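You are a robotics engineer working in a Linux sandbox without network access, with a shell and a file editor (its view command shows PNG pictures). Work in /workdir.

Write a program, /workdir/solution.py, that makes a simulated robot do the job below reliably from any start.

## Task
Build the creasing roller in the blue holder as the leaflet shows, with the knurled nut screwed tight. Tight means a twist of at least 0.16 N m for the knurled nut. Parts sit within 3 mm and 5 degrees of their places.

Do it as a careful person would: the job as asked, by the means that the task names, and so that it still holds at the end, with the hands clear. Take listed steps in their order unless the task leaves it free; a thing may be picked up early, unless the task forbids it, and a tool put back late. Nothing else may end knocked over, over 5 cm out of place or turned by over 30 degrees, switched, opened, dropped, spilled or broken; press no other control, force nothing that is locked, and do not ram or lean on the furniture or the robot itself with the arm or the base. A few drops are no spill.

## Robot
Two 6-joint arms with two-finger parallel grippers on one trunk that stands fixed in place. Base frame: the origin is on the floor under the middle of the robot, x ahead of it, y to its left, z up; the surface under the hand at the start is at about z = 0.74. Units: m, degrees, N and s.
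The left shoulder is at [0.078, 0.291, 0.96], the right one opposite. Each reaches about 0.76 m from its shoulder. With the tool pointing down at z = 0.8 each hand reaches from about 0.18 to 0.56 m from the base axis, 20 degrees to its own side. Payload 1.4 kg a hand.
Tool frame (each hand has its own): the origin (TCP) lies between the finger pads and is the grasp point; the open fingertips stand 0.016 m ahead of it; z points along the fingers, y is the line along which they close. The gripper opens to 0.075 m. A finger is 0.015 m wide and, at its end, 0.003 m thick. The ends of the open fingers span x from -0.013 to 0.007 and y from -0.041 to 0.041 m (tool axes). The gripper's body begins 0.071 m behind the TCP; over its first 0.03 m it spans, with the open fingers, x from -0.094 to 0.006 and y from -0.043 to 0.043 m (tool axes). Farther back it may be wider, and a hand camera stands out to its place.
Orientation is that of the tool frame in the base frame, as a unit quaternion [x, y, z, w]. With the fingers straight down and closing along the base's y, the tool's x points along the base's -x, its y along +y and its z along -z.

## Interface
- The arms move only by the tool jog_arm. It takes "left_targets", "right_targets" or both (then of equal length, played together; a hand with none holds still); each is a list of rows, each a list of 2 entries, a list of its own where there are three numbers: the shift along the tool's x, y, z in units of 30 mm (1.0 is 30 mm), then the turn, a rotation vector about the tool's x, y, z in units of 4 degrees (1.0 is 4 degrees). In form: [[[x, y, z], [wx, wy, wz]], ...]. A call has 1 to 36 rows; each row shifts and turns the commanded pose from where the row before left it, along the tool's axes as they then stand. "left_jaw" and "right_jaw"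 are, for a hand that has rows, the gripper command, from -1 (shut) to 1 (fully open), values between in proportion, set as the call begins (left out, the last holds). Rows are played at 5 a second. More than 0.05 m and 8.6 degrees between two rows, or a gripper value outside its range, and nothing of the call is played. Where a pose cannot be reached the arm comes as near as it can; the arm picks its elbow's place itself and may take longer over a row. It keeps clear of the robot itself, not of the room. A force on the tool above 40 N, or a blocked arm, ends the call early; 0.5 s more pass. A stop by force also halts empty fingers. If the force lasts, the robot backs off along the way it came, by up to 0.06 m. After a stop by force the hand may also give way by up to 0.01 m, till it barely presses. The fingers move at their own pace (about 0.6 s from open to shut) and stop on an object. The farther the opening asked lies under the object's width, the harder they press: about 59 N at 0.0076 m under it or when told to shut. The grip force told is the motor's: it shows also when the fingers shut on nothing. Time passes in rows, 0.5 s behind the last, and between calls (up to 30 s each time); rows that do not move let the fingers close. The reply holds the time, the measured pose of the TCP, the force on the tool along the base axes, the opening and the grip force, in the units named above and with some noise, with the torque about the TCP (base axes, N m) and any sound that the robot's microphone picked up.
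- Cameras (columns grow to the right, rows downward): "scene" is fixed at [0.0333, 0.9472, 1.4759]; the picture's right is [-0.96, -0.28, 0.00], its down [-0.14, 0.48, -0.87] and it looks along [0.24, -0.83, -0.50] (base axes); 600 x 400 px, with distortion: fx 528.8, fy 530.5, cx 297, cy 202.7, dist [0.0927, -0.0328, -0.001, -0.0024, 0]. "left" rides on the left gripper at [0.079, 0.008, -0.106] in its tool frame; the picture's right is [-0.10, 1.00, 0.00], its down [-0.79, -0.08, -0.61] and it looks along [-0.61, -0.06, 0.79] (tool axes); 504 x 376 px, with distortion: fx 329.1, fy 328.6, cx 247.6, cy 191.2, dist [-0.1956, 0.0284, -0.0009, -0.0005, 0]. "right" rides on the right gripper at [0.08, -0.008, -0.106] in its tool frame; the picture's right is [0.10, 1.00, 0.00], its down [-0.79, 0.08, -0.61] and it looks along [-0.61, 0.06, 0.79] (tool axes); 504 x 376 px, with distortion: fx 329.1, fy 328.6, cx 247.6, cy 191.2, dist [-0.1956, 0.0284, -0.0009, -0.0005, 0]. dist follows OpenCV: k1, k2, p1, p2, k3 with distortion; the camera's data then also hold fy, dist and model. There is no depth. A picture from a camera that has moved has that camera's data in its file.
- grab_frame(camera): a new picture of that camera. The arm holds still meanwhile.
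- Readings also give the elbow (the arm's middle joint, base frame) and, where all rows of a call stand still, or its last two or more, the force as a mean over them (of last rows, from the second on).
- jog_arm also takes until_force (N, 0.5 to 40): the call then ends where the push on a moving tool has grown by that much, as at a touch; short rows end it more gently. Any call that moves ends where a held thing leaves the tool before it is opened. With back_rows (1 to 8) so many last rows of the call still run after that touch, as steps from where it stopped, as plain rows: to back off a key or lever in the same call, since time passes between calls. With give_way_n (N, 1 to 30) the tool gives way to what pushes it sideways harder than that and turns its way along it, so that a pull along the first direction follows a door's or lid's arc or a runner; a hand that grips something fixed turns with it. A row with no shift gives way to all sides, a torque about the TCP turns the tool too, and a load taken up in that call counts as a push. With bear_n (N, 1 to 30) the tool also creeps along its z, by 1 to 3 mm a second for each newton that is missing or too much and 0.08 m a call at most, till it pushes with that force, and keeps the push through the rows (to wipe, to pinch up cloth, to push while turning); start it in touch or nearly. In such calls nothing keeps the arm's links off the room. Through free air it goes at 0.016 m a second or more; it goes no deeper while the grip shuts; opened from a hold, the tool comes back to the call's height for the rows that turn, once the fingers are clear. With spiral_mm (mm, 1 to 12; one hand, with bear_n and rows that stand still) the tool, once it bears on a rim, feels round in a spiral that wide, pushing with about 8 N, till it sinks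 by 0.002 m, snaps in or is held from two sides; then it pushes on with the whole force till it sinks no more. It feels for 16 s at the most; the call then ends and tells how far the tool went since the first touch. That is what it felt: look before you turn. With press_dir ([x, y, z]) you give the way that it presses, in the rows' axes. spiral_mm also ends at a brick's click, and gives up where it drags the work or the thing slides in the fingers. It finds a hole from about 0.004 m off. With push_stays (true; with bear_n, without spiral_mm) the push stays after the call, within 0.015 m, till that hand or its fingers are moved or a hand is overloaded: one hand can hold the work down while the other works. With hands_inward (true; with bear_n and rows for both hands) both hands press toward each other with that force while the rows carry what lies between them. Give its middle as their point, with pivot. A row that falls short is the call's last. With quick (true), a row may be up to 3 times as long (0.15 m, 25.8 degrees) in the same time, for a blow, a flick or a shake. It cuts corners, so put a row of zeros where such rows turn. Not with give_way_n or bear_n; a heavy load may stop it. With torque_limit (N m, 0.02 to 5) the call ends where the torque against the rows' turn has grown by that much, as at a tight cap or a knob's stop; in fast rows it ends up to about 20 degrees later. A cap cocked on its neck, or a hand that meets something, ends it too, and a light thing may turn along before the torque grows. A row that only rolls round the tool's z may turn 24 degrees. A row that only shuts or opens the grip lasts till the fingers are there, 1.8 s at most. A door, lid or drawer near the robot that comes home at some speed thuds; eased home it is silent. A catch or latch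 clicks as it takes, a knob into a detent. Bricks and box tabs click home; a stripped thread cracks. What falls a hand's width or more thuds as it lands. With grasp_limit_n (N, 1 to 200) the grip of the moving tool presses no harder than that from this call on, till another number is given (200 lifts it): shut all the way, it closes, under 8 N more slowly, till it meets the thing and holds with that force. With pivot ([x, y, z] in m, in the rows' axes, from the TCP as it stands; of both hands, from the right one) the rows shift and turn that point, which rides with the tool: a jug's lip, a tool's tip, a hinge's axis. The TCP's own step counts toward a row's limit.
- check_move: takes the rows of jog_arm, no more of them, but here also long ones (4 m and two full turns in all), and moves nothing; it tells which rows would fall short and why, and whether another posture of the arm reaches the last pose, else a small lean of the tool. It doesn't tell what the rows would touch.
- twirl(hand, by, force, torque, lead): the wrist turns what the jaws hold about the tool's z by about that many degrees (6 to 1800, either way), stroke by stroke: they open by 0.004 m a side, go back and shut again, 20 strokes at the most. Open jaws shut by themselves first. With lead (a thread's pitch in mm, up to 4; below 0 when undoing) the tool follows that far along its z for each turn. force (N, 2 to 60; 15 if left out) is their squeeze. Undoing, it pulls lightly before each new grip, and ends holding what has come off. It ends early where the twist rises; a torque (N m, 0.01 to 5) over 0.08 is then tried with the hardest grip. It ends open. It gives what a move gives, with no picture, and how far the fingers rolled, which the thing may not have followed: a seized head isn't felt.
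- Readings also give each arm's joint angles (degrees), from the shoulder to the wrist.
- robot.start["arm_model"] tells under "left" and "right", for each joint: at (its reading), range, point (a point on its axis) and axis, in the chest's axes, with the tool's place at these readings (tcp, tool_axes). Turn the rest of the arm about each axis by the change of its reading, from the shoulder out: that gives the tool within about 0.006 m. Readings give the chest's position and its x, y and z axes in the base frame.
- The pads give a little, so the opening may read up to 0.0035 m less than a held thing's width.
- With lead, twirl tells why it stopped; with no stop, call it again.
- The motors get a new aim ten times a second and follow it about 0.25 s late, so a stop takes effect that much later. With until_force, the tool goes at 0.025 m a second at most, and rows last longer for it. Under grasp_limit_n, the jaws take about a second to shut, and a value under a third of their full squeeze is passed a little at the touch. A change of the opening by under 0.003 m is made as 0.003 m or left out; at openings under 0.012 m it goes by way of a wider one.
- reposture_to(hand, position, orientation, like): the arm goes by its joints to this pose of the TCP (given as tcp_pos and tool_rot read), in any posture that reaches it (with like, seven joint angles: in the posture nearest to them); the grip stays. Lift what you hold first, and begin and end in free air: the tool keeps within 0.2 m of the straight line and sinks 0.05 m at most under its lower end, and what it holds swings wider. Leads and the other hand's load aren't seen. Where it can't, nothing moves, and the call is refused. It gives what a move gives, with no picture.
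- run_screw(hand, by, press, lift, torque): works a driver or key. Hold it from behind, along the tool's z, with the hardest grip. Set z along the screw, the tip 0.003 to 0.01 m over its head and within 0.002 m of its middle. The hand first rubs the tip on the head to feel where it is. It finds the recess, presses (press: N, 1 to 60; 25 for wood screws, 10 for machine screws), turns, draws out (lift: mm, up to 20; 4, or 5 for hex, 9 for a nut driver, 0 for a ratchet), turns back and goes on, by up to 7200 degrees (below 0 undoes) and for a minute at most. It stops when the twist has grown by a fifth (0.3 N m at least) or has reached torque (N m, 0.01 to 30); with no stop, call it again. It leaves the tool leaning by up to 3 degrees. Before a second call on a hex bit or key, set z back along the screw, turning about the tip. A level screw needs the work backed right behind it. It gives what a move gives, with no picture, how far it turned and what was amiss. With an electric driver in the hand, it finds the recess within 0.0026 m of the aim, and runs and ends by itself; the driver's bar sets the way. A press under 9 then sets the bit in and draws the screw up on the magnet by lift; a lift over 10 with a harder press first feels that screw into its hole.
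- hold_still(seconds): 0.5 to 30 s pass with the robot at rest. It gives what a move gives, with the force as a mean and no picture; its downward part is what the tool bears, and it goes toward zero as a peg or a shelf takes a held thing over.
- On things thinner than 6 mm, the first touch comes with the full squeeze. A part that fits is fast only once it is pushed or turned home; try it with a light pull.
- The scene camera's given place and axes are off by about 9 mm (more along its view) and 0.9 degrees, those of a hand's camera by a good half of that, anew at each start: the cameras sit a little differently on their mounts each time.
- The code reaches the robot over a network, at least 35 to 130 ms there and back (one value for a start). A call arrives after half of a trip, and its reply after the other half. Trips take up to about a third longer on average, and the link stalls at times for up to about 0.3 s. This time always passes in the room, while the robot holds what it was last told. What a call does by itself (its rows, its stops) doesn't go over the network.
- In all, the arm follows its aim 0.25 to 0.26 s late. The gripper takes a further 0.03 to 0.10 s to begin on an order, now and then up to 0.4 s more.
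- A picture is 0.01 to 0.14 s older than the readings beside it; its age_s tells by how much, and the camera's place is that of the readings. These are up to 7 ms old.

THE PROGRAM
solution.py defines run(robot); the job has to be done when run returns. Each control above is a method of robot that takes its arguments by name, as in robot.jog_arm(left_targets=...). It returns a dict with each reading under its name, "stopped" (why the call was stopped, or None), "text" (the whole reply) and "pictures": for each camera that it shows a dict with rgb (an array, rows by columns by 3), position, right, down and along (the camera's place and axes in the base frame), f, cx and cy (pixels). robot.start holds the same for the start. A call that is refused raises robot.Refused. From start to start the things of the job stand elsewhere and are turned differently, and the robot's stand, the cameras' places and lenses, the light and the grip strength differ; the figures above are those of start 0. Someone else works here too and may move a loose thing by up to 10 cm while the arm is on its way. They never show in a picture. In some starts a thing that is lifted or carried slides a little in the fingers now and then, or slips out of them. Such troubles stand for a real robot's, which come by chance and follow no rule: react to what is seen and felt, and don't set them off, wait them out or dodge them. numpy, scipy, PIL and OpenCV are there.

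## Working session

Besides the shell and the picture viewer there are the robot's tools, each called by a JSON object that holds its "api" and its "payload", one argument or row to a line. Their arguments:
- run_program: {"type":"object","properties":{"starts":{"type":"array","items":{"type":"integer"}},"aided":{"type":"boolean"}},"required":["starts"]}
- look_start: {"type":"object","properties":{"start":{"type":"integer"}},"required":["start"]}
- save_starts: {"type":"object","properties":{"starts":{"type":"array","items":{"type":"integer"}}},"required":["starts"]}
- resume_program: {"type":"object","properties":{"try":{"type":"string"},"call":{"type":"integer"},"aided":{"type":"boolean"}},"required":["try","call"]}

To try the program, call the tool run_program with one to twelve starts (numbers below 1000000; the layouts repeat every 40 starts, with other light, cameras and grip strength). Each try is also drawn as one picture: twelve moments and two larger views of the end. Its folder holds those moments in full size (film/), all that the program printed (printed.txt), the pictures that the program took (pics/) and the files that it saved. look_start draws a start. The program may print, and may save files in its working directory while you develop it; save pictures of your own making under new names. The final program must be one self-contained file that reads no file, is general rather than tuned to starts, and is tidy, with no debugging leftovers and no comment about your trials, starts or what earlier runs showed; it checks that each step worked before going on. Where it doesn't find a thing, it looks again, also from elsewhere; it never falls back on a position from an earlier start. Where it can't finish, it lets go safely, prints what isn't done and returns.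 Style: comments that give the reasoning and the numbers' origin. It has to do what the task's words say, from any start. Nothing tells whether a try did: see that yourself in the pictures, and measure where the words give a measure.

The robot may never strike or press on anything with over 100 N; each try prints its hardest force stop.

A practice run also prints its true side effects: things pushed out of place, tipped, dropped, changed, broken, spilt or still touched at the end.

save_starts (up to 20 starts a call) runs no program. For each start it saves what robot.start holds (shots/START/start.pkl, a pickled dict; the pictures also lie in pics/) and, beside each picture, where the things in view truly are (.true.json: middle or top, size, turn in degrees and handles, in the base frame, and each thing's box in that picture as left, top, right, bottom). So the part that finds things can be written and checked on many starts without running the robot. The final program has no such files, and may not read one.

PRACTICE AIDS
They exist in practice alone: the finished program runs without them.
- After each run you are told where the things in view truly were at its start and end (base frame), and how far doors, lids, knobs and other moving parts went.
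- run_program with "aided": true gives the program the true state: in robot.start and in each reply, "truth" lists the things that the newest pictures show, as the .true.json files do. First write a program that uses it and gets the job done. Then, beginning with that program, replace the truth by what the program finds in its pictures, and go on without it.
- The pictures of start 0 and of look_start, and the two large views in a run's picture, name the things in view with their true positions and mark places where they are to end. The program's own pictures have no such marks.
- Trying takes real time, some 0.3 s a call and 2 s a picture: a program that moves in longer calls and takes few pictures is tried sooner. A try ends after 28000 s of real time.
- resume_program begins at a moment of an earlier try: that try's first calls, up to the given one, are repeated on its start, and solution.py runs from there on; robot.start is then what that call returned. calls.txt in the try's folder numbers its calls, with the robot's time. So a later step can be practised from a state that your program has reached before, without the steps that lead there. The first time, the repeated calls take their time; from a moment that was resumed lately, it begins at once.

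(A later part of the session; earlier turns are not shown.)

```bash
cd /workdir; cat src/a_base.py src/b_vision.py
```

```text
"""Builds the creasing roller: spindle into the holder, six rings on, knurled nut tight."""
from collections import namedtuple
from functools import partial
from itertools import accumulate, product

import cv2
import numpy as np
from scipy import ndimage

# ----------------------------------------------------------------------------------------
# The job. Sizes (m) and colours were measured on the parts; the order is the leaflet's.
# ----------------------------------------------------------------------------------------
TABLE = 0.74
Ring = namedtuple("Ring", "name tint radius bore height")
FEED_WHEEL = Ring("feed wheel", "black", 0.023, 0.0064, 0.018)
SHORT_SPACER = Ring("short spacer", "red", 0.013, 0.0064, 0.016)
CREASING_WHEEL = Ring("creasing wheel", "gold", 0.024, 0.0064, 0.014)
LONG_SPACER = Ring("long spacer", "pale", 0.013, 0.0064, 0.032)
COLLAR = Ring("steel collar", "pale", 0.016, 0.0064, 0.012)
NUT = Ring("knurled nut", "pale", 0.0147, 0.00535, 0.015)
STACK = (FEED_WHEEL, SHORT_SPACER, CREASING_WHEEL, LONG_SPACER, CREASING_WHEEL, COLLAR)

Box = namedtuple("Box", "name tint half height")
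HOLDER = Box("holder", "blue", 0.0298, 0.0337)
BLOCK = Box("spindle block", "wood", 0.0349, 0.0297)
SOCKET = 0.0076                 # half the width of the holder's square socket

# The spindle, measured up from the end of its square foot.
FOOT, FLANGE, SHOULDER, TIP = 0.022, 0.028, 0.132, 0.1524
FLANGE_RADIUS, SHAFT_RADIUS, THREAD_RADIUS, END_RADIUS = 0.01285, 0.006, 0.0049, 0.00395
SPINDLE = Ring("spindle", "pale", FLANGE_RADIUS, 0.0, FLANGE)       # its foot and flange
PITCH = 0.0015
NUT_ENTRY = 0.0098              # so far the nut slides over the tip before its thread takes

WIDE = 0.075                    # the gripper's full opening
PAD = np.array([0, 0, 0.011])   # the middle of the fingers' ends, in the tool frame
UP = np.array([0.0, 0.0, 1.0])


class Trouble(Exception):
    """A step that could not be done."""


class Slipped(Trouble):
    """What the fingers held has left them."""

    def __init__(self, hand, kind):
        super().__init__("the %s slipped out of the fingers" % kind.name)
        self.hand = hand


# ----------------------------------------------------------------------------------------
# Poses are 4 x 4 matrices.
# ----------------------------------------------------------------------------------------
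def turn(vector):
    return cv2.Rodrigues(np.asarray(vector, float))[0]


def turn_vector(rotation):
    return cv2.Rodrigues(np.ascontiguousarray(rotation))[0].ravel()


def pose(place=(0, 0, 0), rotation=np.eye(3)):
    result = np.eye(4)
    result[:3, :3], result[:3, 3] = rotation, place
    return result


def squared(axes):
    """The rotation nearest to three rounded axes."""
    u, _, v = np.linalg.svd(np.transpose(axes))
    return u @ v


def inverse(p):
    return pose(-p[:3, :3].T @ p[:3, 3], p[:3, :3].T)


def apply(p, points):
    return np.asarray(points) @ p[:3, :3].T + p[:3, 3]


def nudge(six):
    """The pose of a shift and a rotation vector."""
    return pose(six[:3], turn(six[3:]))


def gap(a, b):
    """Shift and rotation vector, in base axes, that lead from pose a to pose b."""
    return np.concatenate([b[:3, 3] - a[:3, 3], turn_vector(b[:3, :3] @ a[:3, :3].T)])


def moved(p, six):
    return pose(p[:3, 3] + six[:3], turn(six[3:]) @ p[:3, :3])


def raised(p, height):
    return pose(height * UP) @ p


def spun(degrees, place=(0, 0, 0)):
    """An upright frame, turned about the vertical."""
    return pose(place, turn(np.radians(degrees) * UP))


def leaning(tilt):
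    """Tool axes with the fingers pointing down and, by tilt degrees, along +x."""
    return turn([0, -np.radians(tilt), 0]) @ np.diag([-1.0, 1.0, -1.0])


def circle(radius, z=0.0, count=24):
    angle = np.arange(count) * 2 * np.pi / count
    return np.stack([radius * np.cos(angle), radius * np.sin(angle), np.full(count, z)], 1)


def unit(vectors):
    return vectors / np.linalg.norm(vectors, axis=-1, keepdims=True)


def finger_corners(opening, side):
    """Hull of one finger in the tool frame: thin at its end, flaring toward the rail."""
    corners = np.array([(0.006, 0, 0.016), (0.006, 0.003, 0.016), (-0.006, 0, 0.016),
                        (-0.006, 0.003, 0.016), (0.006, -0.002, -0.065), (0.006, 0.026, -0.060),
                        (-0.085, -0.002, -0.060), (-0.085, 0.026, -0.060)])
    return (corners + (0, opening / 2, 0)) * (1, side, 1)


# ----------------------------------------------------------------------------------------
# An arm's kinematics, with the errors that lie between its readings and the truth.
# ----------------------------------------------------------------------------------------
class Kinematics:
    """Six joints and the tool as a chain of frames, each with its z along the joint's axis.

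    The errors of an arm are 69 numbers: a small shift and turn of each of the 7 frames, the
    camera's seat on the hand, each joint's zero error, its flex under load and its play, and
    a drift of the tool in the base frame, which the joints share out among themselves.
    """
    SEAT, ZERO, FLEX, PLAY, DRIFT = (slice(a, min(a + 6, 69)) for a in range(42, 69, 6))
    COUNT = 69
    # What each usually is and how far it may be from that (m, rad, rad per N m), as
    # measured on these arms. The wrist's zero errors reach some degrees.
    USUAL = np.concatenate([np.zeros(54), np.radians([0, 0.05, 0.04, 0.42, 1.25, 0]),
                            np.radians([-0.1, -0.02, -0.01, 0, -0.035, -0.02]), np.zeros(3)])
    SPREAD = np.concatenate([
        np.tile([0.0008] * 3 + [0.004] * 3, 7), [0.004, 0.004, 0.007] + [0.007] * 3,
        np.radians([0.5, 0.4, 0.4, 3.2, 2.0, 3.4]), np.radians([0.02, 0.05, 0.05, 0.15, 0.3, 0.02]),
        np.radians([0.05] + [0.03] * 5), [0.002, 0.004, 0.003]])
    DROOP = np.radians([0, -0.85, 0])       # the usual turn of the shoulder, in base axes
    # Most of the drift makes up for the zero error of the wrist's pitch, 0.24 m above the
    # tool, so that the tool is off by degrees but only by millimetres (m per rad).
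    DRIFT_BY_PITCH = np.array([0.24, 0, -0.05])
    STRAIGHT = np.radians(14)               # the elbow's angle at full stretch
    # Rough masses (kg) between one frame and the next; only their pattern matters.
    MASSES = np.array([0.0, 1.2, 0.9, 0.4, 0.4, 0.7])

    def __init__(self, start, name):
        model, chest = start["arm_model"][name], np.array(start["chest position"])
        self.joints = [i for i, (low, high) in enumerate(model["range"]) if high > low]
        self.zero = np.radians(model["at"])[self.joints]
        self.low, self.high = np.radians(model["range"])[self.joints].T
        frames = [np.eye(4)]
        for i in self.joints:
            z = unit(np.array(model["axis"][i]))
            x = unit(np.cross(z, np.eye(3)[np.argmin(abs(z))]))
            frames.append(pose(chest + model["point"][i], np.stack([x, np.cross(z, x), z], 1)))
        frames.append(pose(chest + model["tcp"], squared(model["tool_axes"])))
        self.links = [inverse(a) @ b for a, b in zip(frames, frames[1:])]
        self.shoulder = frames[1][:3, 3]
        self.seat = inverse(frames[-1]) @ Camera.place(start["pictures"][name])
        self.usual = self.USUAL.copy()
        self.usual[3:6] = self.DROOP @ frames[1][:3, :3]

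    def chain(self, angles, links=None):
        """The frame in which each joint turns, and last the tool's."""
        links = self.links if links is None else links
        cos, sin = np.cos(angles - self.zero), np.sin(angles - self.zero)
        turns = np.tile(np.eye(4), (6, 1, 1))
        turns[:, 0, 0], turns[:, 0, 1], turns[:, 1, 0], turns[:, 1, 1] = cos, -sin, sin, cos
        return np.array(list(accumulate([links[0], *(turns @ links[1:])], np.matmul)))

    @staticmethod
    def slope(frames):
        """How each joint shifts and turns the tool, a row for each."""
        axes = frames[:6, :3, 2]
        return np.hstack([np.cross(axes, frames[6, :3, 3] - frames[:6, :3, 3]), axes])

    def solve(self, target, angles, tool=None):
        """Joint angles for a pose, found from a guess, and whether they reach it.

        tool(angles) gives the pose that is meant, if that isn't the tool's as it is read.
        """
        last, scale = np.inf, (1, 1, 1, 0.2, 0.2, 0.2)
        for _ in range(25):
            frames = self.chain(angles)
            miss = gap(tool(angles) if tool else frames[6], target) * scale
            if miss @ miss < 1e-10 or abs(last - miss @ miss) < 1e-3 * miss @ miss:
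                break
            last, slope = miss @ miss, self.slope(frames) * scale
            step = np.linalg.solve(slope @ slope.T + 1e-5 * np.eye(6), slope @ miss)
            angles = np.clip(angles + step * min(1, 0.5 / abs(step).max()), self.low, self.high)
        return angles, miss @ miss < 1e-8

    def levers(self, angles, play):
        """How far each error turns the joints away from their readings (6 x 69)."""
        frames = self.chain(angles)
        places = frames[:, :3, 3]
        middles = (places[:-1] + places[1:]) / 2
        middles[5] = places[5] + 0.04 * frames[6, :3, 2]
        borne = np.triu(np.tile(self.MASSES, (6, 1)))
        moments = borne @ middles - borne.sum(1, keepdims=True) * places[:6]
        loads = (frames[:6, :3, 2] * np.cross(moments, -9.81 * UP)).sum(1)
        # Near full stretch, the drift takes a large share from the elbow.
        slope = self.slope(frames)
        shares = (slope @ np.linalg.inv(slope.T @ slope + 0.01 ** 2 * np.eye(6)))[:, :3]
        zeros = np.eye(6) + np.outer(shares @ self.DRIFT_BY_PITCH, np.eye(6)[3])
        return np.hstack([np.zeros((6, 48)), zeros, np.diag(loads), np.diag(play), shares])

    def flawed(self, errors):
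        """The links as they truly are."""
        return [link @ nudge(error) for link, error in zip(self.links, errors[:42].reshape(7, 6))]

    def camera(self, errors, view):
        """The camera's true pose, and how each error shifts and turns it (6 x 69)."""
        frames = self.chain(view.angles + view.levers @ errors + view.slack, self.flawed(errors))
        eye = frames[6] @ self.seat @ nudge(errors[self.SEAT])
        frames = np.concatenate([frames, [eye]])
        axes = frames[:, :3, :3].transpose(0, 2, 1)
        slope = np.zeros((8, 6, 6))
        slope[:, :3, :3] = slope[:, 3:, 3:] = axes
        slope[:, 3:, :3] = np.cross(axes, (eye[:3, 3] - frames[:, :3, 3])[:, None])
        by_errors = slope[:6, 5].T @ view.levers
        by_errors[:, :48] = slope.reshape(48, 6).T
        return eye, by_errors


# ----------------------------------------------------------------------------------------
# Pictures.
# ----------------------------------------------------------------------------------------
class Camera:
    """A lens (OpenCV's model) and the pose from which it looks."""

    def __init__(self, picture):
        self.focal = np.array([picture["f"], picture["fy"]])
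        self.centre = np.array([picture["cx"], picture["cy"]])
        self.dist = np.array(picture["dist"], float)
        self.pose = self.place(picture)

    @staticmethod
    def place(picture):
        return pose(picture["position"], squared([picture[k] for k in ("right", "down", "along")]))

    def distort(self, flat):
        k1, k2, p1, p2, k3 = self.dist
        x, y = flat[..., 0], flat[..., 1]
        r2 = x * x + y * y
        k = 1 + r2 * (k1 + r2 * (k2 + r2 * k3))
        return np.stack([x * k + 2 * p1 * x * y + p2 * (r2 + 2 * x * x),
                         y * k + 2 * p2 * x * y + p1 * (r2 + 2 * y * y)], -1)

    def project(self, points):
        """Pixels of points. What is far outside the view stays outside the picture."""
        local = (points - self.pose[:3, 3]) @ self.pose[:3, :3]
        flat = local[..., :2] / np.maximum(local[..., 2:], 1e-3)
        flat /= np.maximum(np.linalg.norm(flat, axis=-1, keepdims=True) / 1.5, 1)
        return self.distort(flat) * self.focal + self.centre

    def slope(self, points):
        """Pixels per metre for a shift of each point along the base's axes (n x 2 x 3)."""
        pixels = self.project(points[:, None] + 1e-6 * np.eye(4, 3))
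        return (pixels[:, :3] - pixels[:, 3:]).transpose(0, 2, 1) / 1e-6

    def ray(self, pixels):
        seen = (np.asarray(pixels, float) - self.centre) / self.focal
        flat = seen.copy()
        for _ in range(15):
            flat += seen - self.distort(flat)
        return np.concatenate([flat, np.ones_like(flat[..., :1])], -1) @ self.pose[:3, :3].T

    def at_height(self, pixels, z):
        ray = self.ray(pixels)
        return self.pose[:3, 3] + ray * (z - self.pose[2, 3]) / ray[..., 2:]


def sample(image, pixels):
    """The image's values at pixels, by linear interpolation."""
    at = [pixels[..., 1], pixels[..., 0]]
    if image.ndim == 2:
        return ndimage.map_coordinates(image, at, order=1, mode="nearest")
    return np.stack([sample(image[..., c], pixels) for c in range(image.shape[2])], -1)


# Each tint is a test on (green, blue, light) as Photo.tones has them. The mat's green is 0.2.
TINTS = {
    "mat": lambda g, b, l: (g > 0.13) & (g < 0.32) & (abs(b) < 0.35),
    "gold": lambda g, b, l: (g > 0.2) & (b < -0.7),
    "red": lambda g, b, l: (g < -0.18) & (b < -0.5),
    "black": lambda g, b, l: (abs(g) < 0.08) & (abs(b + 0.05) < 0.22) & (l < -0.3),
    "pale": lambda g, b, l: (abs(g) < 0.08) & (abs(b + 0.08) < 0.22) & (l >= -0.3),
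    "blue": lambda g, b, l: (abs(g) < 0.11) & (b > 0.14),
    "wood": lambda g, b, l: (abs(g - 0.03) < 0.11) & (b < -0.33),
}


def has_tint(tones, tint):
    return TINTS[tint](tones[..., 0], tones[..., 1], tones[..., 2])


class Photo:
    """One picture of a hand camera, with the searches that are run on it."""

    def __init__(self, picture):
        self.camera = Camera(picture)
        rgb = picture["rgb"].astype(np.float32)
        # Edges are read in linear light, where blur doesn't push them toward the dark side.
        self.linear = cv2.GaussianBlur((rgb / 255) ** 2.2, (0, 0), 0.6)
        # Ratios of colours do not change with shade; taken against the mat's own, they
        # do not change with the light or the camera's cast either.
        red, green, blue = np.log(cv2.GaussianBlur(rgb, (0, 0), 0.6) + 6).transpose(2, 0, 1)
        self.tones = np.dstack([green - (red + blue) / 2, blue - red,
                                np.max([red, green, blue], 0)])
        mat = has_tint(self.tones, "mat")
        if mat.any():
            self.tones[..., 1:] -= np.median(self.tones[mat], 0)[1:]
        self.free = np.ones(mat.shape, np.uint8)
        self.free[:3] = self.free[-3:] = self.free[:, :3] = self.free[:, -3:] = 0

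    def hide(self, points, margin=7):
        """Leaves the hull of these points out of all searches."""
        hull = cv2.convexHull(self.camera.project(points).round().astype(np.int32))
        cv2.fillPoly(self.free, [hull], 0)
        cv2.polylines(self.free, [hull], True, 0, margin)
< truncated lines 332-359 >
...      uphill *= strength[rows, best + uphill] > strength[rows, best]
            best = np.clip(best + uphill, 1, len(steps) - 2)
        a, b, c = (strength[rows, best + k] for k in (-1, 0, 1))
        return steps[best] + 0.25 * np.clip((a - c) / np.minimum(a - 2 * b + c, -1e-6), -1, 1), b

    def fit(self, outline, usual, spread, reaches, rising=False, guess=None):
        """Fits an outline to the picture's edges, within ever fewer pixels of reach.

        outline(values) gives points and the directions in which the edge runs at them,
        counterclockwise round the shape. Returns the values, the share of points that lie
        on an edge, and for each point the edge's pixel, its normal and whether it counts.
        """
        values = np.array(usual if guess is None else guess, float)
        prior = np.diag(1 / np.square(spread))
        for reach in reaches:
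            points, along = outline(values)
            pixels = self.camera.project(points)
            normals = unit((self.camera.project(points + 1e-5 * along) - pixels)[:, ::-1] * (-1, 1))
            offsets, strength = self.edges(pixels, normals, reach, rising)
            usable = (sample(self.free, pixels) > 0) & (strength > 1.5)
            slope = np.stack([((self.camera.project(outline(values + step)[0]) - pixels) * normals)
                              .sum(1) / 1e-6 for step in 1e-6 * np.eye(len(values))], 1)
            trust = usable * np.minimum(strength / (np.median(strength) + 1e-6), 1) / 0.3 ** 2
            weights = trust
            for _ in range(6):
                change = np.linalg.solve(slope.T * weights @ slope + prior,
                                         slope.T * weights @ offsets + prior @ (usual - values))
                misfit = offsets - slope @ change
                weights = trust / (1 + (misfit / (0.25 * reach)) ** 2)
            values = values + change
        good = usable & (abs(misfit) < 0.7)
        return Fit(values, good.mean(), pixels + offsets[:, None] * normals, normals, good)

    def polarity(self, frame, count, bore):
        """At which points of a circle it is known which side is the darker.

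        A bore is darker than its ring all round. A disc is brighter than its own wall, which
        shows on the near side; what lies beyond its far side may be either.
        """
        return bore | (circle(1.0, count=count) @ apply(inverse(frame), self.camera.pose[:3, 3]) > 0)

    def fit_circle(self, frame_of, bore, usual, spread, guess=None, reaches=(4, 2.5, 1.5)):
        """A bore or a disc round the z axis of frame_of(values); the last value is its radius."""
        rim = circle(1.0, count=40)
        along = np.cross(UP, rim) * (1 if bore else -1)

        def outline(values):
            frame = frame_of(values)
            return apply(frame, values[-1] * rim), along @ frame[:3, :3].T

        return self.fit(outline, usual, spread, reaches,
                        self.polarity(frame_of(usual), 40, bore), guess)

    def fit_flat_circle(self, frame, bore, radius, reaches=(4, 2.5, 1.5)):
        """The same in a frame's x-y plane; the values are x, y and the radius."""
        return self.fit_circle(lambda v: frame @ pose((v[0], v[1], 0)), bore, (0, 0, radius),
                               (0.005, 0.005, 0.003), reaches=reaches)

    def find_circle(self, frame, bore, radius, reach):
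        """The same for a circle that may lie as far as reach from the frame's origin."""
        grid = np.arange(-reach, reach + 1e-4, 0.0005)
        shifts = np.stack(np.meshgrid(grid, grid, [0]), -1).reshape(-1, 1, 3)
        inner, outer = (sample(self.tones, self.camera.project(apply(frame, shifts + circle(r))))
                        for r in (radius - 0.001, radius + 0.001))
        step = np.where(self.polarity(frame, 24, bore), (inner - outer)[..., 2] * (-1 if bore else 1),
                        np.linalg.norm(inner - outer, axis=2))
        score = np.tanh(step / 0.15).mean(1) - 0.1 * np.linalg.norm(shifts[:, 0], axis=1) / reach
        shift = shifts[np.argmax(score), 0]
        fit = self.fit_flat_circle(frame @ pose(shift), bore, radius)
        return fit._replace(values=fit.values + shift)


Fit = namedtuple("Fit", "values support pixels normals good")
# What one picture says of one thing: its kind, the pixel of its top's middle, its yaw, and
# measurements that each put a point of it on a line through a pixel, within sigma pixels.
Sighting = namedtuple("Sighting", "kind middle yaw points pixels normals sigma")
WORKPLACE = ((0.14, -0.50), (0.76, 0.50))
BORE_LEVEL = TABLE + 0.017      # about the top of most rings


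def pale_kind(photo, pixel, bore):
    """Tells the long spacer, the collar and the nut apart by the size of rim and bore."""
    eye, middle = photo.camera.pose[:3, 3], photo.camera.at_height(pixel, BORE_LEVEL)
    # The rim is read where no wall of the ring shows beyond it: on its far half.
    spokes = circle(1.0, count=32)
    spokes = spokes[spokes @ (middle - eye) > 0]
    radii = np.arange(0.010, 0.020, 0.0001)
    profile = sample(photo.linear, photo.camera.project(middle + radii[:, None, None] * spokes))
    change = np.median(np.linalg.norm(np.gradient(profile, axis=0), axis=2), 1)
    rim = radii[np.argmax(ndimage.gaussian_filter1d(change, 3))]
    # Glare widens the rim and narrows the bore alike, so their sum is good to 2 %. It shifts
    # the edges by under 0.1 px, but by up to 0.8 px where the face is burnt out.
    face = sample(photo.linear, photo.camera.project(middle + circle(0.0095)))
    usual, spread = (0.3, 0.3) if np.median(face.min(1)) > 0.88 else (0.0, 0.1)
    pixel_size = abs(np.linalg.det(photo.camera.slope(middle[None])[0, :, :2])) ** -0.5
    misfits = []
    for kind in (LONG_SPACER, COLLAR, NUT):
        scale = (eye[2] - TABLE - kind.height) / (eye[2] - BORE_LEVEL)
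        size = (rim + bore) * scale / (kind.radius + kind.bore)
        glare = ((rim - bore) * scale / size - kind.radius + kind.bore) / 2 / pixel_size
        misfits.append((np.hypot(np.log(size) / 0.022, (glare - usual) / spread), kind))
    (best, kind), (second, _) = sorted(misfits)[:2]
    return kind if best < min(4.0, second - 2.0) else None


def find_rings(photo):
    """Rings that lie flat: a dark bore in a face of one tint."""
    points, tones, seen = photo.plan(BORE_LEVEL, *WORKPLACE)
    light = cv2.GaussianBlur(tones[..., 2], (0, 0), 1.2)
    around = np.zeros((21, 21), np.uint8)
    spokes = circle(9.5, count=12)[:, :2].round().astype(int)   # mm: on every ring's face
    around[tuple((spokes + 10).T)] = 1
    score = ((cv2.erode(light, around) - cv2.GaussianBlur(light, (0, 0), 1.6))
             * cv2.erode(seen.astype(np.uint8), around, borderValue=0))
    found, eye = [], photo.camera.pose[2, 3]
    largest = LONG_SPACER.bore * (eye - BORE_LEVEL) / (eye - TABLE - LONG_SPACER.height)
    for cell in np.argwhere((score > 0.15) & (score == cv2.dilate(score, np.ones((15, 15))))):
        face = tones[tuple((cell + spokes).T)]
        tint = next((t for t in ("gold", "red", "black", "pale")
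                     if has_tint(np.median(face, 0), t)), None)
        if tint is None or face[:, 0].std() > 0.07:
            continue
        guess = points[tuple(cell)]
        # The spindle's flange looks like a ring too, but it has no mat round it.
        beyond = sample(photo.tones, photo.camera.project(guess + circle(0.029)))
        if has_tint(beyond, "mat").mean() < 0.25:
            continue
        # From close by, the tall spacer's bore looks much larger than the others.
        bore = max((photo.fit_flat_circle(pose(guess), True, radius, (3, 2, 1.5))
                    for radius in (0.0058, largest)), key=lambda fit: fit.support)
        if bore.support < 0.8 or not 0.0035 < bore.values[2] < 1.15 * largest:
            continue
        pixel = photo.camera.project(guess + (*bore.values[:2], 0))
        kind = ({"gold": CREASING_WHEEL, "red": SHORT_SPACER, "black": FEED_WHEEL}.get(tint)
                or pale_kind(photo, pixel, bore.values[2]))
        if kind:
            found.append(Sighting(kind, pixel, 0.0, np.array([(TABLE + kind.height) * UP] * 2),
                                  np.array([pixel] * 2), np.eye(2), np.full(2, 0.13)))
    return found


def square(half, z, count):
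    """Points along a square's sides, clear of its corners, and the sides' directions."""
    side = np.stack([np.full(count, half), np.linspace(-0.75, 0.75, count) * half,
                     np.full(count, z)], 1)
    quarters = [turn(k * np.pi / 2 * UP) for k in range(4)]
    return (np.vstack([side @ q.T for q in quarters]),
            np.repeat([q[:, 1] for q in quarters], count, 0))


def placed(place):
    return pose((place[0], place[1], 0), turn(place[2] * UP))


def box_outline(kind):
    z = TABLE + kind.height
    parts = [square(kind.half, z, 12)] + [square(SOCKET, z, 6)] * (kind is HOLDER)
    return [np.vstack(both) for both in zip(*parts)]


def trace_box(photo, kind, place, known):
    """Fits the square top of the holder or the block, from a place that is nearly right."""
    model, along = box_outline(kind)

    # The fourth value lets the outline grow: the camera's height may be off.
    def outline(v):
        return apply(placed(v), model * (1 + v[3], 1 + v[3], 1)), along @ turn(v[2] * UP).T

    fit = photo.fit(outline, (*place, 0), (0.005, 0.005, 0.1, 0.003 if known else 0.03),
                    (5, 2.5, 1.5))
    good, shown = fit.good, photo.shows(outline(fit.values)[0])
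    sides = good[:48].reshape(4, 12).sum(1) >= 5
    if not (sides[::2].any() and sides[1::2].any()) or good.sum() < 0.7 * shown.sum():
        return None
    frame, z = placed(fit.values), TABLE + kind.height
    face = apply(frame, square(kind.half - 0.005, z, 6)[0])
    face = sample(photo.tones, photo.camera.project(face[photo.shows(face)]))
    if len(face) < 6 or has_tint(face, kind.tint).mean() < 0.7:
        return None
    if not known:
        # Without a place to go by, it must show nearly whole, with its socket or the spindle.
        middle = sample(photo.tones, photo.camera.project(apply(frame, circle(0.004, z))))
        odd = np.linalg.norm(middle - np.median(face, 0), axis=1).mean()
        if shown.mean() < 0.75 or sides.sum() < 3 or odd < 0.25 or abs(fit.values[3]) > 0.08:
            return None
    return Sighting(kind, photo.camera.project(apply(frame, z * UP)), fit.values[2], model[good],
                    fit.pixels[good], fit.normals[good], np.full(good.sum(), 0.45))


def find_box(photo, kind):
    """Searches patches of the right tint for a square with edges all round and an odd middle."""
    z, size = TABLE + kind.height, round(1000 * kind.half)
    points, tones, seen = photo.plan(z, *WORKPLACE, cell=0.002)
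    tinted = (has_tint(tones, kind.tint) & seen).astype(np.float32)
    # The top fills its own square, and little of its tint lies well outside that.
    fill = cv2.blur(tinted, (size, size)) - 1.5 * cv2.blur(tinted, (3 * size, 3 * size))
    peaks = np.argwhere((fill > 0.3) & (fill == cv2.dilate(fill, np.ones((size, size)))))
    for peak in sorted(map(tuple, peaks), key=lambda cell: -fill[cell])[:4]:
        spots, tones, seen = photo.plan(z, points[peak][:2] - 0.09, points[peak][:2] + 0.09)
        tinted = has_tint(tones, kind.tint) & seen
        if not tinted.any():
            continue
        rims = np.sqrt(sum(np.square(g).sum(2) for g in np.gradient(tones, axis=(0, 1))))
        rims = cv2.GaussianBlur(np.minimum(rims / 0.06, 1) * seen, (0, 0), 1.2)
        odd = np.minimum(np.linalg.norm(tones - np.median(tones[tinted], 0), axis=2) / 0.4, 1)
        middles = np.mgrid[56:126:2, 56:126:2].reshape(2, -1).T
        best = (0, None)
        for yaw in np.radians(np.arange(-45, 45, 4)):
            score = 0
            for image, comb, weight in ((rims, box_outline(kind)[0], 1.0),
                                        (tinted, square(kind.half - 0.004, 0, 6)[0], 1.0),
                                        (odd * seen, circle(0.004, count=8), 0.5)):
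                cells = middles[:, None] + (1000 * comb @ turn(yaw * UP).T)[:, :2].round().astype(int)
                score = score + weight * image[cells[..., 0], cells[..., 1]].mean(1)
            best = max(best, (score.max(), (*spots[tuple(middles[np.argmax(score)])][:2], yaw)))
        sighting = trace_box(photo, kind, best[1], known=False)
        if sighting:
            return sighting
    return None


def find_fingertip(photo, expected):
    """The pixel of a fingertip's near corner, where it stands out against the mat."""
    u, v = expected.round().astype(int)
    tones = cv2.GaussianBlur(photo.tones[v - 32:v + 50, u - 32:u + 32], (0, 0), 0.8)
    labels = ndimage.label((tones[..., 0] < 0.12) & (tones[..., 2] < -0.15))[0]
    rising = labels[-1][labels[-1] > 0]
    if not rising.size:
        return None
    rows, columns = np.nonzero(labels == np.bincount(rising).argmax())
    top = rows.min()
    tip = np.array([columns[rows <= top + 2].mean() + u - 32, top + v - 32])
    beside = sample(photo.tones, tip + [(0, -6), (-9, 0), (9, 0), (-12, 5), (12, 5)])
    if top < 3 or (rows == top + 5).sum() > 13 or not has_tint(beside, "mat").all():
        return None
    for _ in range(2):
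        tip[1] -= photo.edges(tip + [(-1, 0), (0, 0), (1, 0)],
                              np.tile([0.0, -1], (3, 1)), 3, True)[0].mean()
        out = np.repeat([(-1.0, 0), (1.0, 0)], 2, 0)
        flanks = photo.edges(tip + [(-4, 3), (-4, 4), (4, 3), (4, 4)], out, 3, True)[0]
        tip[0] += flanks @ out[:, 0] / 4
    return tip


def find_tip(photo, place):
    """The spindle's tip near a place: the far half of its end, and the thread's two flanks."""
    away = np.append(unit(place[:2] - photo.camera.pose[:2, 3]), 0)
    across = np.cross(UP, away)
    angles = np.radians([-90] * 10 + list(range(-57, 60, 6)) + [90] * 10)[:, None]
    out = np.cos(angles) * away + np.sin(angles) * across
    flank = np.linspace(0.016, 0.003, 10)
    depth = np.r_[flank, [0] * 20, flank[::-1]][:, None]
    model = place + np.where(depth, THREAD_RADIUS, END_RADIUS) * out - depth * UP
    along = np.vstack([[UP] * 10, np.cross(UP, out[10:30]), [-UP] * 10])
    grid = np.arange(-0.004, 0.0041, 0.0004)
    shifts = np.stack(np.meshgrid(grid, grid, [0]), -1).reshape(-1, 1, 3)
    inner, outer = (sample(photo.tones, photo.camera.project(model + shifts + side * out))
                    for side in (-0.0007, 0.0007))
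    # Steel has no green in it, which tells the tip from the mat whatever its shade.
    score = (np.tanh(np.linalg.norm((inner - outer) * (3, 1, 1), axis=2) / 0.3)
             - np.tanh(abs(inner[..., 0]) / 0.15))
    shift = shifts[np.argmax(score.mean(1)), 0]
    fit = photo.fit(lambda v: (model + (*v, 0), along), shift[:2], (0.002, 0.002), (2.5, 1.5))
    if fit.good[10:30].sum() < 13 or fit.support < 0.6:
        return None
    return place + (*fit.values, 0)
```

```bash
cd /workdir; sed -n 95,130p src/b_vision.py; cat src/c_map.py
```

```text
        """Leaves the hull of these points out of all searches."""
        hull = cv2.convexHull(self.camera.project(points).round().astype(np.int32))
        cv2.fillPoly(self.free, [hull], 0)
        cv2.polylines(self.free, [hull], True, 0, margin)

    def shows(self, points):
        return sample(self.free, self.camera.project(points)) > 0

    def plan(self, z, low, high, cell=0.001):
        """The picture laid onto the level z: points, their tones, and which are in view."""
        xs, ys = (np.arange(a, b, cell) for a, b in zip(low, high))
        points = np.stack(np.broadcast_arrays(xs[:, None], ys[None], z), -1)
        u, v = self.camera.project(points).astype(np.float32).transpose(2, 0, 1)
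        return (points, cv2.remap(self.tones, u, v, cv2.INTER_LINEAR),
                cv2.remap(self.free, u, v, cv2.INTER_NEAREST) > 0)

    def edges(self, pixels, normals, reach, rising=False):
        """Offset (px) and strength of the edge nearest to each pixel, along its normal.

        Where rising is true, only an edge from dark to bright counts.
        """
        steps = np.arange(-reach - 1, reach + 1.01, 0.5)
        profile = sample(self.linear, pixels[:, None] + steps[:, None] * normals[:, None])
        profile *= 116 / (profile.mean((1, 2), keepdims=True) + 1e-3) ** 0.55   # in grey levels
        change, steps = profile[:, 2:] - profile[:, :-2], steps[1:-1]
        strength = np.where(np.reshape(rising, (-1, 1)), np.maximum(change.sum(2) / np.sqrt(3), 0),
                            np.linalg.norm(change, axis=2))
        best = np.argmax((strength * np.exp(-0.5 * (steps / (reach + 0.5)) ** 2))[:, 1:-1], 1) + 1
        rows = np.arange(len(best))
        for _ in range(2):
            uphill = np.sign(strength[rows, best + 1] - strength[rows, best - 1]).astype(int)
            uphill *= strength[rows, best + uphill] > strength[rows, best]
            best = np.clip(best + uphill, 1, len(steps) - 2)
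        a, b, c = (strength[rows, best + k] for k in (-1, 0, 1))
        return steps[best] + 0.25 * np.clip((a - c) / np.minimum(a - 2 * b + c, -1e-6), -1, 1), b



# ----------------------------------------------------------------------------------------
# The map: where things lie and what the arms' errors are, fitted together to all pictures.
# ----------------------------------------------------------------------------------------
class Mark:
    """A thing at one place. When it is moved, it gets a new mark."""

    def __init__(self, kind, index):
        self.kind, self.slot = kind, slice(index, index + 3)
        self.seen = 0
        self.gone = False


# slack is the part of the joints' errors that is new in each picture.
View = namedtuple("View", "name angles levers slack camera sightings")


class Map:
    SLACK = np.radians(0.03)    # what the arm's model leaves unexplained, per joint
    FINGERTIPS = np.array([(0.006, side * (WIDE / 2 + 0.0015), 0.016) for side in (-1, 1)])

    def __init__(self, start):
        self.arms = arms = {name: Kinematics(start, name) for name in ("left", "right")}
        self.slots = {name: slice(i * Kinematics.COUNT, (i + 1) * Kinematics.COUNT)
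                      for i, name in enumerate(arms)}
        self.spread = np.tile(Kinematics.SPREAD, len(arms))
        self.prior = np.concatenate([arm.usual for arm in arms.values()])
        self.values = self.prior.copy()
        self.links = {name: arm.flawed(arm.usual) for name, arm in arms.items()}
        self.views, self.marks = [], []
        self.tips = {name: ([], []) for name in arms}
        self.lens = {name: Camera(start["pictures"][name]) for name in arms}

    def errors(self, name):
        return self.values[self.slots[name]]

    def place(self, mark):
        return self.values[mark.slot]

    def seat(self, name):
        """The camera's true pose in the tool frame."""
        return self.arms[name].seat @ nudge(self.errors(name)[Kinematics.SEAT])

    def aim(self, view):
        """Sets the view's camera to its true pose; returns how the errors move it."""
        view.camera.pose, slope = self.arms[view.name].camera(self.errors(view.name), view)
        return slope

    def misfit(self, view):
        """The view's misfits (px), and their slopes by the values and by its slack."""
        motion, pairs = self.aim(view), view.sightings
        counts = [len(s.points) for _, s in pairs]
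        points = np.vstack([apply(placed(self.place(m)), s.points) for m, s in pairs])
        pixels = np.vstack([s.pixels for _, s in pairs])
        normals = np.vstack([s.normals for _, s in pairs])
        misfit = ((pixels - view.camera.project(points)) * normals).sum(1)
        by_point = np.einsum("ni,nij->nj", normals, view.camera.slope(points))
        by_arm = np.hstack([-by_point,
                            np.cross(by_point, points - view.camera.pose[:3, 3])]) @ motion
        slope = np.zeros((len(misfit), len(self.values)))
        slope[:, self.slots[view.name]] = by_arm
        for (mark, _), end, count in zip(pairs, np.cumsum(counts), counts):
            rows = slice(end - count, end)
            spoke = points[rows, :2] - self.place(mark)[:2]
            x, y = by_point[rows, :2].T
            slope[rows, mark.slot] = np.stack([x, y, y * spoke[:, 0] - x * spoke[:, 1]], 1)
        return misfit, slope, by_arm[:, 5:36:6]

    def note_fingertips(self, name, photo):
        self.lens[name].pose = self.arms[name].seat
        for found, pixel in zip(self.tips[name], self.lens[name].project(self.FINGERTIPS)):
            tip = find_fingertip(photo, pixel)
            if tip is not None:
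                found.append(tip)

    def tip_misfit(self, name):
        """The open fingertips in the picture tie the camera to the hand that carries it."""
        camera, points = self.lens[name], self.FINGERTIPS
        camera.pose = self.seat(name)
        misfit = np.array([np.median(found, 0) for found in self.tips[name]]) - camera.project(points)
        by_point = camera.slope(points)
        by_turn = np.cross(by_point, (points - camera.pose[:3, 3])[:, None])
        slope = np.zeros((4, len(self.values)))
        slope[:, self.slots[name]][:, Kinematics.SEAT] = np.concatenate(
            [-by_point @ camera.pose[:3, :3], by_turn @ camera.pose[:3, :3]], 2).reshape(4, 6)
        return misfit.ravel(), slope

    def refine(self, tolerance):
        """One Gauss-Newton step, with each view's slack eliminated.

        Misfits of more than about three times the tolerance (px) count for little.
        """
        normal = np.diag(self.spread ** -2)
        pull = (self.prior - self.values) / self.spread ** 2
        for name, tips in self.tips.items():
            if all(tips):
                misfit, slope = self.tip_misfit(name)
                normal += slope.T @ slope / 0.3 ** 2
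                pull += slope.T @ misfit / 0.3 ** 2
        follow = []
        for view in filter(lambda v: v.sightings, self.views):
            misfit, slope, by_slack = self.misfit(view)
            sigma = np.concatenate([s.sigma for _, s in view.sightings])
            weights = 1 / sigma ** 2 / (1 + (misfit / 3) ** 2 / (sigma ** 2 + tolerance ** 2)) ** 2
            own = np.linalg.inv(by_slack.T * weights @ by_slack + np.eye(6) / self.SLACK ** 2)
            shared = by_slack.T * weights @ slope
            own_pull = by_slack.T * weights @ misfit - view.slack / self.SLACK ** 2
            normal += slope.T * weights @ slope - shared.T @ own @ shared
            pull += slope.T * weights @ misfit - shared.T @ own @ own_pull
            follow.append((view, own @ own_pull, own @ shared))
        step = np.linalg.solve(normal, pull)
        self.values += step
        self.links = {name: arm.flawed(self.errors(name)) for name, arm in self.arms.items()}
        for view, alone, shared in follow:
            view.slack[:] += alone - shared @ step

    def mark(self, kind, place):
        """A new mark at (x, y, yaw). Things cannot overlap, so what was marked there is gone."""
        for other in self.marks:
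            if other.kind is not HOLDER and np.linalg.norm((self.place(other) - place)[:2]) < 0.024:
                other.gone = True
        self.marks.append(Mark(kind, len(self.values)))
        self.values, self.prior = np.append(self.values, place), np.append(self.prior, place)
        self.spread = np.append(self.spread, (0.1, 0.1, 1.0))
        return self.marks[-1]

    def pair(self, view, sighting, reach):
        """Books a sighting on the nearest mark of its kind within reach, or on a new one."""
        place = view.camera.at_height(sighting.middle, TABLE + sighting.kind.height)[:2]
        near = [(np.linalg.norm(self.place(m)[:2] - place), m) for m in self.marks
                if m.kind is sighting.kind and not m.gone]
        distance, mark = min(near, key=lambda both: both[0], default=(np.inf, None))
        if distance >= reach:
            mark = self.mark(sighting.kind, (*place, sighting.yaw))
        # A square looks the same every quarter turn.
        quarters = round((sighting.yaw - self.place(mark)[2]) / (np.pi / 2))
        view.sightings.append(
            (mark, sighting._replace(points=apply(spun(90 * quarters), sighting.points))))
        mark.seen += 1

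    def note_bare(self, view, photo):
        """Marks at which the picture shows bare mat are gone."""
        for mark in self.marks:
            spots = np.append(self.place(mark)[:2], TABLE + mark.kind.height) + circle(0.009)
            if (mark.kind is not HOLDER and all(mark is not m for m, _ in view.sightings)
                    and photo.shows(spots).all()
                    and has_tint(sample(photo.tones, photo.camera.project(spots)), "mat").mean() > 0.6):
                mark.gone = True

    def calibrate(self, shots, search):
        """The first fit, from (photo, view) pairs taken while the errors were unknown."""
        # The same thing may show centimetres apart at first, so only its kind tells which it
        # is; the two creasing wheels have to wait for the second round.
        self.views = [view for _, view in shots]
        for reach, tolerances in ((np.inf, (30, 30, 10, 3, 3, 1, 1)), (0.012, (3, 3, 1, 1)),
                                  (0.003, (1, 0, 0))):
            count = len(self.arms) * Kinematics.COUNT
            self.values, self.prior, self.spread = (
                numbers[:count] for numbers in (self.values, self.prior, self.spread))
            self.marks = []
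            for photo, view in shots:
                view.sightings.clear()
                self.aim(view)
                for sighting in search(photo):
                    if reach < 1 or sighting.kind is not CREASING_WHEEL:
                        self.pair(view, sighting, reach)
                if reach < 0.01:
                    self.note_bare(view, photo)
            for tolerance in tolerances:
                self.refine(tolerance)
        for view in self.views:
            self.aim(view)

    def strays(self, view):
        """The view's (mark, sighting) pairs that are more than a pixel off."""
        if not view.sightings:
            return []
        ends = np.cumsum([len(sighting.points) for _, sighting in view.sightings])
        return [pair for pair, misfit in zip(view.sightings, np.split(self.misfit(view)[0], ends))
                if np.sqrt(np.mean(misfit ** 2)) > 1.0]

    def add(self, view, photo, sightings):
        """Takes in a later picture."""
        self.views.append(view)
        for sighting in sightings:
            self.pair(view, sighting, 0.015)
        for tolerance in (2, 0.5, 0):
            self.refine(tolerance)
        # What won't fit its mark has been moved a little, unless it is the fixed holder.
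        for stray in self.strays(view):
            note("  stray", stray[0].kind.name)
            view.sightings[:] = [pair for pair in view.sightings if pair is not stray]
            if stray[0].kind is not HOLDER:
                self.pair(view, stray[1]._replace(yaw=self.place(stray[0])[2]), 0)
        self.aim(view)
        self.note_bare(view, photo)
```

```bash
cd /workdir; cat src/d_motion.py
```

```text
# ----------------------------------------------------------------------------------------
# Moving a hand to true poses.
# ----------------------------------------------------------------------------------------
STILL = [[0, 0, 0], [0, 0, 0]]
GAIN = 0.7      # each move scatters by about 0.4 mm, so a miss is not taken out in full


def line(a, b, step=0.02, angle=6.0):
    """Poses along the straight way from a to b, both included."""
    six = gap(a, b)
    count = max(np.linalg.norm(six[:3]) / step, np.degrees(np.linalg.norm(six[3:])) / angle, 1)
    return [moved(a, six * t) for t in np.linspace(0, 1, int(np.ceil(count)) + 1)]


def hand_balls(opening):
    """Balls (x, y, z, radius) in the tool frame that cover fingers, gripper and camera."""
    fingers = []
    for side in (-1, 1):
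        end, base = finger_corners(opening, side).reshape(2, 2, 2, 3)
        for up, across in product(np.linspace(0, 1, 8), np.linspace(0, 1, 8)):
            level = end + up * (base - end)
            fingers.extend(level[0] + across * (level[1] - level[0]))
    rail = [(x, y, -0.078, 0.007) for x, y in product(np.linspace(-0.087, 0, 7),
                                                      np.linspace(-0.04, 0.04, 7))]
    stalk = [(x, 0, -0.128, 0.014) for x in (0.0, 0.02, 0.04, 0.06)]
    return np.vstack([np.c_[fingers, np.zeros(len(fingers))], rail, stalk,
                      [(0.083, 0, -0.122, 0.028), (-0.044, 0, -0.115, 0.036)]])


def carried(frame, balls):
    return np.c_[apply(frame, balls[:, :3]), balls[:, 3]]


def balls_round(kind):
    return np.c_[np.vstack([circle(kind.radius), circle(kind.radius, kind.height)]), np.zeros(48)]


class Held:
    """A thing in the fingers: the tool's pose in its frame, and the circle that shows it.

    That circle is a ring's dark bore or the spindle's bright flange, at the thing's height.
    """

    def __init__(self, kind, grip, width):
        self.kind, self.grip, self.width = kind, grip, width
        self.radius = kind.bore or kind.radius

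    def measure(self, photo, tool, standing):
        """Brings the grip up to date with a picture; says whether the circle shows as it should."""
        frame, top = tool @ inverse(self.grip), pose(self.kind.height * UP)
        bore, pad = self.kind is not SPINDLE, apply(self.grip, PAD)

        def slid(v):
            return pose(pad + v[:3], turn((0, v[3], 0))) @ pose(-pad)

        fit = photo.find_circle(frame @ top, bore, self.radius, 0.012)
        values = np.array([*fit.values[:2], 0, 0, fit.values[2]])
        if not standing and np.linalg.norm(values[:2]) > 0.0005:
            # A picture hardly tells a slide down from one toward the camera, but weight makes
            # a thing slide down, by some millimetres, and swing by some degrees on the pads.
            fit = photo.fit_circle(lambda v: frame @ slid(v) @ top, bore, (0, 0, 0, 0, self.radius),
                                   (0.0006, 0.0006, 0.003, 0.06, 0.007 * self.radius), values,
                                   (4, 4, 2.5, 1.5))
            values = fit.values
        self.last = values * (1e3, 1e3, 1e3, 57.3, 1e3), fit.support  # DEV
        if fit.support < 0.65 or abs(values[4] / self.radius - 1) > 0.15:
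            return False
        self.grip, self.radius = inverse(slid(values)) @ self.grip, values[4]
        return True


class Hand:
    """One arm. All poses here are true ones, on the map; the readings stay inside."""

    def __init__(self, robot, name, chart):
        self.robot, self.name, self.chart, self.arm = robot, name, chart, chart.arms[name]
        self.side = 1 if name == "left" else -1
        self.angles, self.play, self.slack = self.arm.zero, np.zeros(6), np.zeros(6)
        self.held = None
        self.misreads = []          # the tool by each picture, seen from the tool as read
        self.read(robot.start)

    def read(self, reply):
        self.reply = reply
        self.opening = reply[self.name + "_opening"]
        *vector, scalar = unit(np.array(reply[self.name + "_tool_rot"]))
        rotation = turn(2 * np.arctan2(np.linalg.norm(vector), scalar) * unit(np.array(vector)))
        # The joint angles are rounded to 0.1 degrees, nearly 1 mm; the tool's place is finer.
        rounded = np.radians(reply[self.name + "_joint angles"])[self.arm.joints]
        self.reading = pose(reply[self.name + "_tcp_pos"], rotation)
        misread = np.median(self.misreads or [np.zeros(3)], 0)
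        angles = self.arm.solve(self.reading @ pose(misread), rounded)[0]
        # A motor that turns back first crosses its joint's play.
        width = abs(Kinematics.USUAL[Kinematics.PLAY]) + np.radians(0.02)
        self.play = np.clip(self.play + (angles - self.angles) / width, -1, 1)
        self.angles = angles
        return reply

    def true_angles(self, angles):
        return angles + self.arm.levers(angles, self.play) @ self.chart.errors(self.name) + self.slack

    def frames(self, angles):
        """Where the joints and the tool truly are when these angles are read."""
        return self.arm.chain(self.true_angles(angles), self.chart.links[self.name])

    def tool(self, angles):
        return self.frames(angles)[6]

    @property
    def pose(self):
        return self.tool(self.angles)

    @property
    def load(self):
        """Balls in the tool frame round what the fingers hold."""
        if self.held is None:
            return np.zeros((0, 4))
        return carried(inverse(self.held.grip), balls_round(self.held.kind))

    def reach(self, target, guess, caution=1.0):
        """Joint angles for a true pose, or None if they come near a joint's end."""
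        angles, reached = self.arm.solve(target, guess, self.tool)
        if not reached:
            return None
        both = np.array([angles, self.true_angles(angles)])
        # The straighter the elbow, the farther it is off its reading and the less it follows it.
        read, true = both[:, 2] - Kinematics.STRAIGHT
        steady = min(read, true) > np.radians(6 + 8 * caution) and (
            abs(true - read) < (0.9 - 0.35 * caution) * np.tan(min(read, 1.5)))
        room = caution * np.radians([6, 6, 6, 4, 6, 4])
        inside = np.all((both > self.arm.low + room) & (both < self.arm.high - room))
        return angles if steady and inside else None

    def bearing(self, place):
        """Direction of a place from the shoulder, in degrees."""
        return np.degrees(np.arctan2(*(np.asarray(place)[:2] - self.arm.shoulder[:2])[::-1]))

    def balls(self, angles, shape):
        """Balls round the hand, its wrist and its forearm at these joint angles."""
        frames = self.frames(angles)
        elbow, wrist, knuckle, roll = frames[2:6, :3, 3]
        limb = [(elbow + wrist) / 2, wrist, knuckle, 1.6 * knuckle - 0.6 * roll, roll]
        return np.vstack([carried(frames[6], shape), np.c_[limb, np.full(5, 0.045)]])

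    def jog(self, rows, **options):
        """Plays rows, 36 to a call; says whether they all ran."""
        for first in range(0, len(rows), 36):
            reply = self.read(self.robot.jog_arm(
                **{self.name + "_targets": rows[first:first + 36]}, **options))
            if reply["stopped"]:
                note("  stopped:", reply["stopped"])
            if self.held and self.opening < self.held.width - 0.005:
                kind, self.held = self.held.kind, None
                raise Slipped(self, kind)
            if reply["stopped"] or "out of reach" in reply["text"]:
                return False
        return True

    def jog_through(self, stops, **options):
        """Runs through joint angles; the first is where the command now stands."""
        way = stops[:1]
        for a, b in zip(stops, stops[1:]):
            way += list(np.linspace(a, b, int(abs(b - a).max() / np.radians(8)) + 2)[1:])
        tools = [self.arm.chain(angles)[6] for angles in way]
        steps = [inverse(a) @ b for a, b in zip(tools, tools[1:])]
        rows = [[(s[:3, 3] / 0.03).tolist(), (np.degrees(turn_vector(s[:3, :3])) / 4).tolist()]
                for s in steps]
        # After a brisk move the arm needs a moment more to come to rest.
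        rests = min(1 + int(abs(way[-1] - way[-2]).max() / np.radians(1.5)), 3)
        return self.jog(rows + [STILL] * rests, **options)

    def follow(self, poses, **options):
        """Runs through true poses; the first is where the command now stands."""
        way = [self.angles]
        for target in poses:
            way.append(self.arm.solve(target, way[-1], self.tool)[0])
        return self.jog_through(way[1:], **options)

    def slide(self, target, step=0.02, **options):
        return self.follow(line(self.pose, target, step), **options)

    def settle(self, target, across=0.0005, along=0.001, tries=6):
        """Creeps up on a pose. The joints stick, so each try adds what is still missing."""
        for _ in range(tries):
            miss = gap(self.pose, target)
            if (np.hypot(*miss[:2]) < across and abs(miss[2]) < along
                    and np.linalg.norm(miss[3:]) < np.radians(0.6)):
                return
            if not self.slide(moved(self.pose, GAIN * miss)):
                return

    def sink(self, target, step=0.004, push=0.009):
        """Goes down to a pose in short calls; returns how far above it the hand came to rest.

        In free air the hand trails its command by up to 5 mm. Where it trails by more than
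        push, it bears on something, with about 1 N for each further millimetre.
        """
        lag = 0.0
        while True:
            before = self.pose
            miss = gap(before, target)
            if miss[2] > -0.0007:
                return -miss[2]
            if lag > push:
                self.slide(raised(before, lag - 0.004))
                return -miss[2]
            shift = GAIN * miss
            shift[2] = max(miss[2] - 0.0005, -step)
            if not self.slide(moved(before, shift), max(step / 3, 0.002)):
                return -gap(self.pose, target)[2]
            lag += gap(before, self.pose)[2] - shift[2]

    def feel(self, width):
        """Bears down on a rim and spirals till what it holds sinks into the hole."""
        self.jog([STILL] * 3, bear_n=6, spiral_mm=1000 * width, press_dir=(-self.pose[2, :3]).tolist())

    def jaws(self, opening):
        self.held = None
        self.jog([STILL], **{self.name + "_jaw": float(np.clip(2 * opening / WIDE - 1, -1, 1))})

    def photo(self):
        """A new picture with the hand itself masked out, and its view for the map."""
        photo = Photo(self.robot.grab_frame(camera=self.name)["pictures"][self.name])
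        tool = photo.camera.pose @ inverse(self.arm.seat)
        self.misreads.append(apply(inverse(self.reading), tool[:3, 3]))
        self.angles = self.arm.solve(tool, self.angles)[0]
        view = View(self.name, self.angles, self.arm.levers(self.angles, self.play),
                    self.slack.copy(), photo.camera, [])
        self.chart.aim(view)
        tool = self.tool_in(photo)
        for side in (-1, 1):
            photo.hide(apply(tool, finger_corners(self.opening, side)))
        photo.hide(apply(tool, list(product((0.006, -0.09), (-0.07, 0.07), (-0.064, -0.1)))))
        return photo, view

    def tool_in(self, photo):
        return photo.camera.pose @ inverse(self.chart.seat(self.name))


# An upright obstacle: a rectangle about a frame's origin, widened by a radius, up to top.
Post = namedtuple("Post", "frame half radius top")
# The robot's own shelf, and the wall on its right.
FIXTURES = [Post(pose(), (0.165, 0.44), 0.0, 0.855), Post(pose((0, -1, 0)), (2, 0.46), 0.0, 2.0)]
LEAFLET_TOP, LEAFLET_LEAN = 1.01, np.radians(28)


def bare_mat(photos):
    """Points on the table, 5 mm apart, and how much bare mat lies round each (m)."""
    mat = False
    for photo in photos:
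        points, tones, seen = photo.plan(TABLE, (0.15, -0.6), (0.9, 0.6), 0.005)
        mat = mat | ndimage.binary_opening(has_tint(tones, "mat") & seen, np.ones((2, 2)))
    return points, 0.005 * ndimage.distance_transform_edt(mat)


def leaflet_front(points, bare):
    """(y, x) along the foot of the leaflets: where a wide stretch without mat begins."""
    covered = ndimage.binary_opening(bare == 0, np.ones((14, 16)))      # larger than any part
    covered[points[..., 0] < 0.529], covered[-1] = False, True
    front = points[np.argmax(covered, 0), 0, 0] - 0.005
    return points[0, :, 1], ndimage.minimum_filter1d(front, 5)


def clearance(balls, posts, front):
    """How near these balls come to anything that stands on the table."""
    x, y, z, radius = balls.T
    edge = np.interp(y, *front)
    nearest = np.maximum((edge - x) * np.cos(LEAFLET_LEAN) + (z - TABLE) * np.sin(LEAFLET_LEAN),
                         z - LEAFLET_TOP)
    for post in posts:
        outside = abs(apply(inverse(post.frame), balls[:, :3])[:, :2]) - post.half
        beside = (np.linalg.norm(np.maximum(outside, 0), axis=1) + np.minimum(outside.max(1), 0)
                  - post.radius)
        above = z - post.top
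        nearest = np.minimum(nearest, np.where((beside > 0) & (above > 0), np.hypot(beside, above),
                                               np.maximum(beside, above)))
    return (nearest - radius).min()
```

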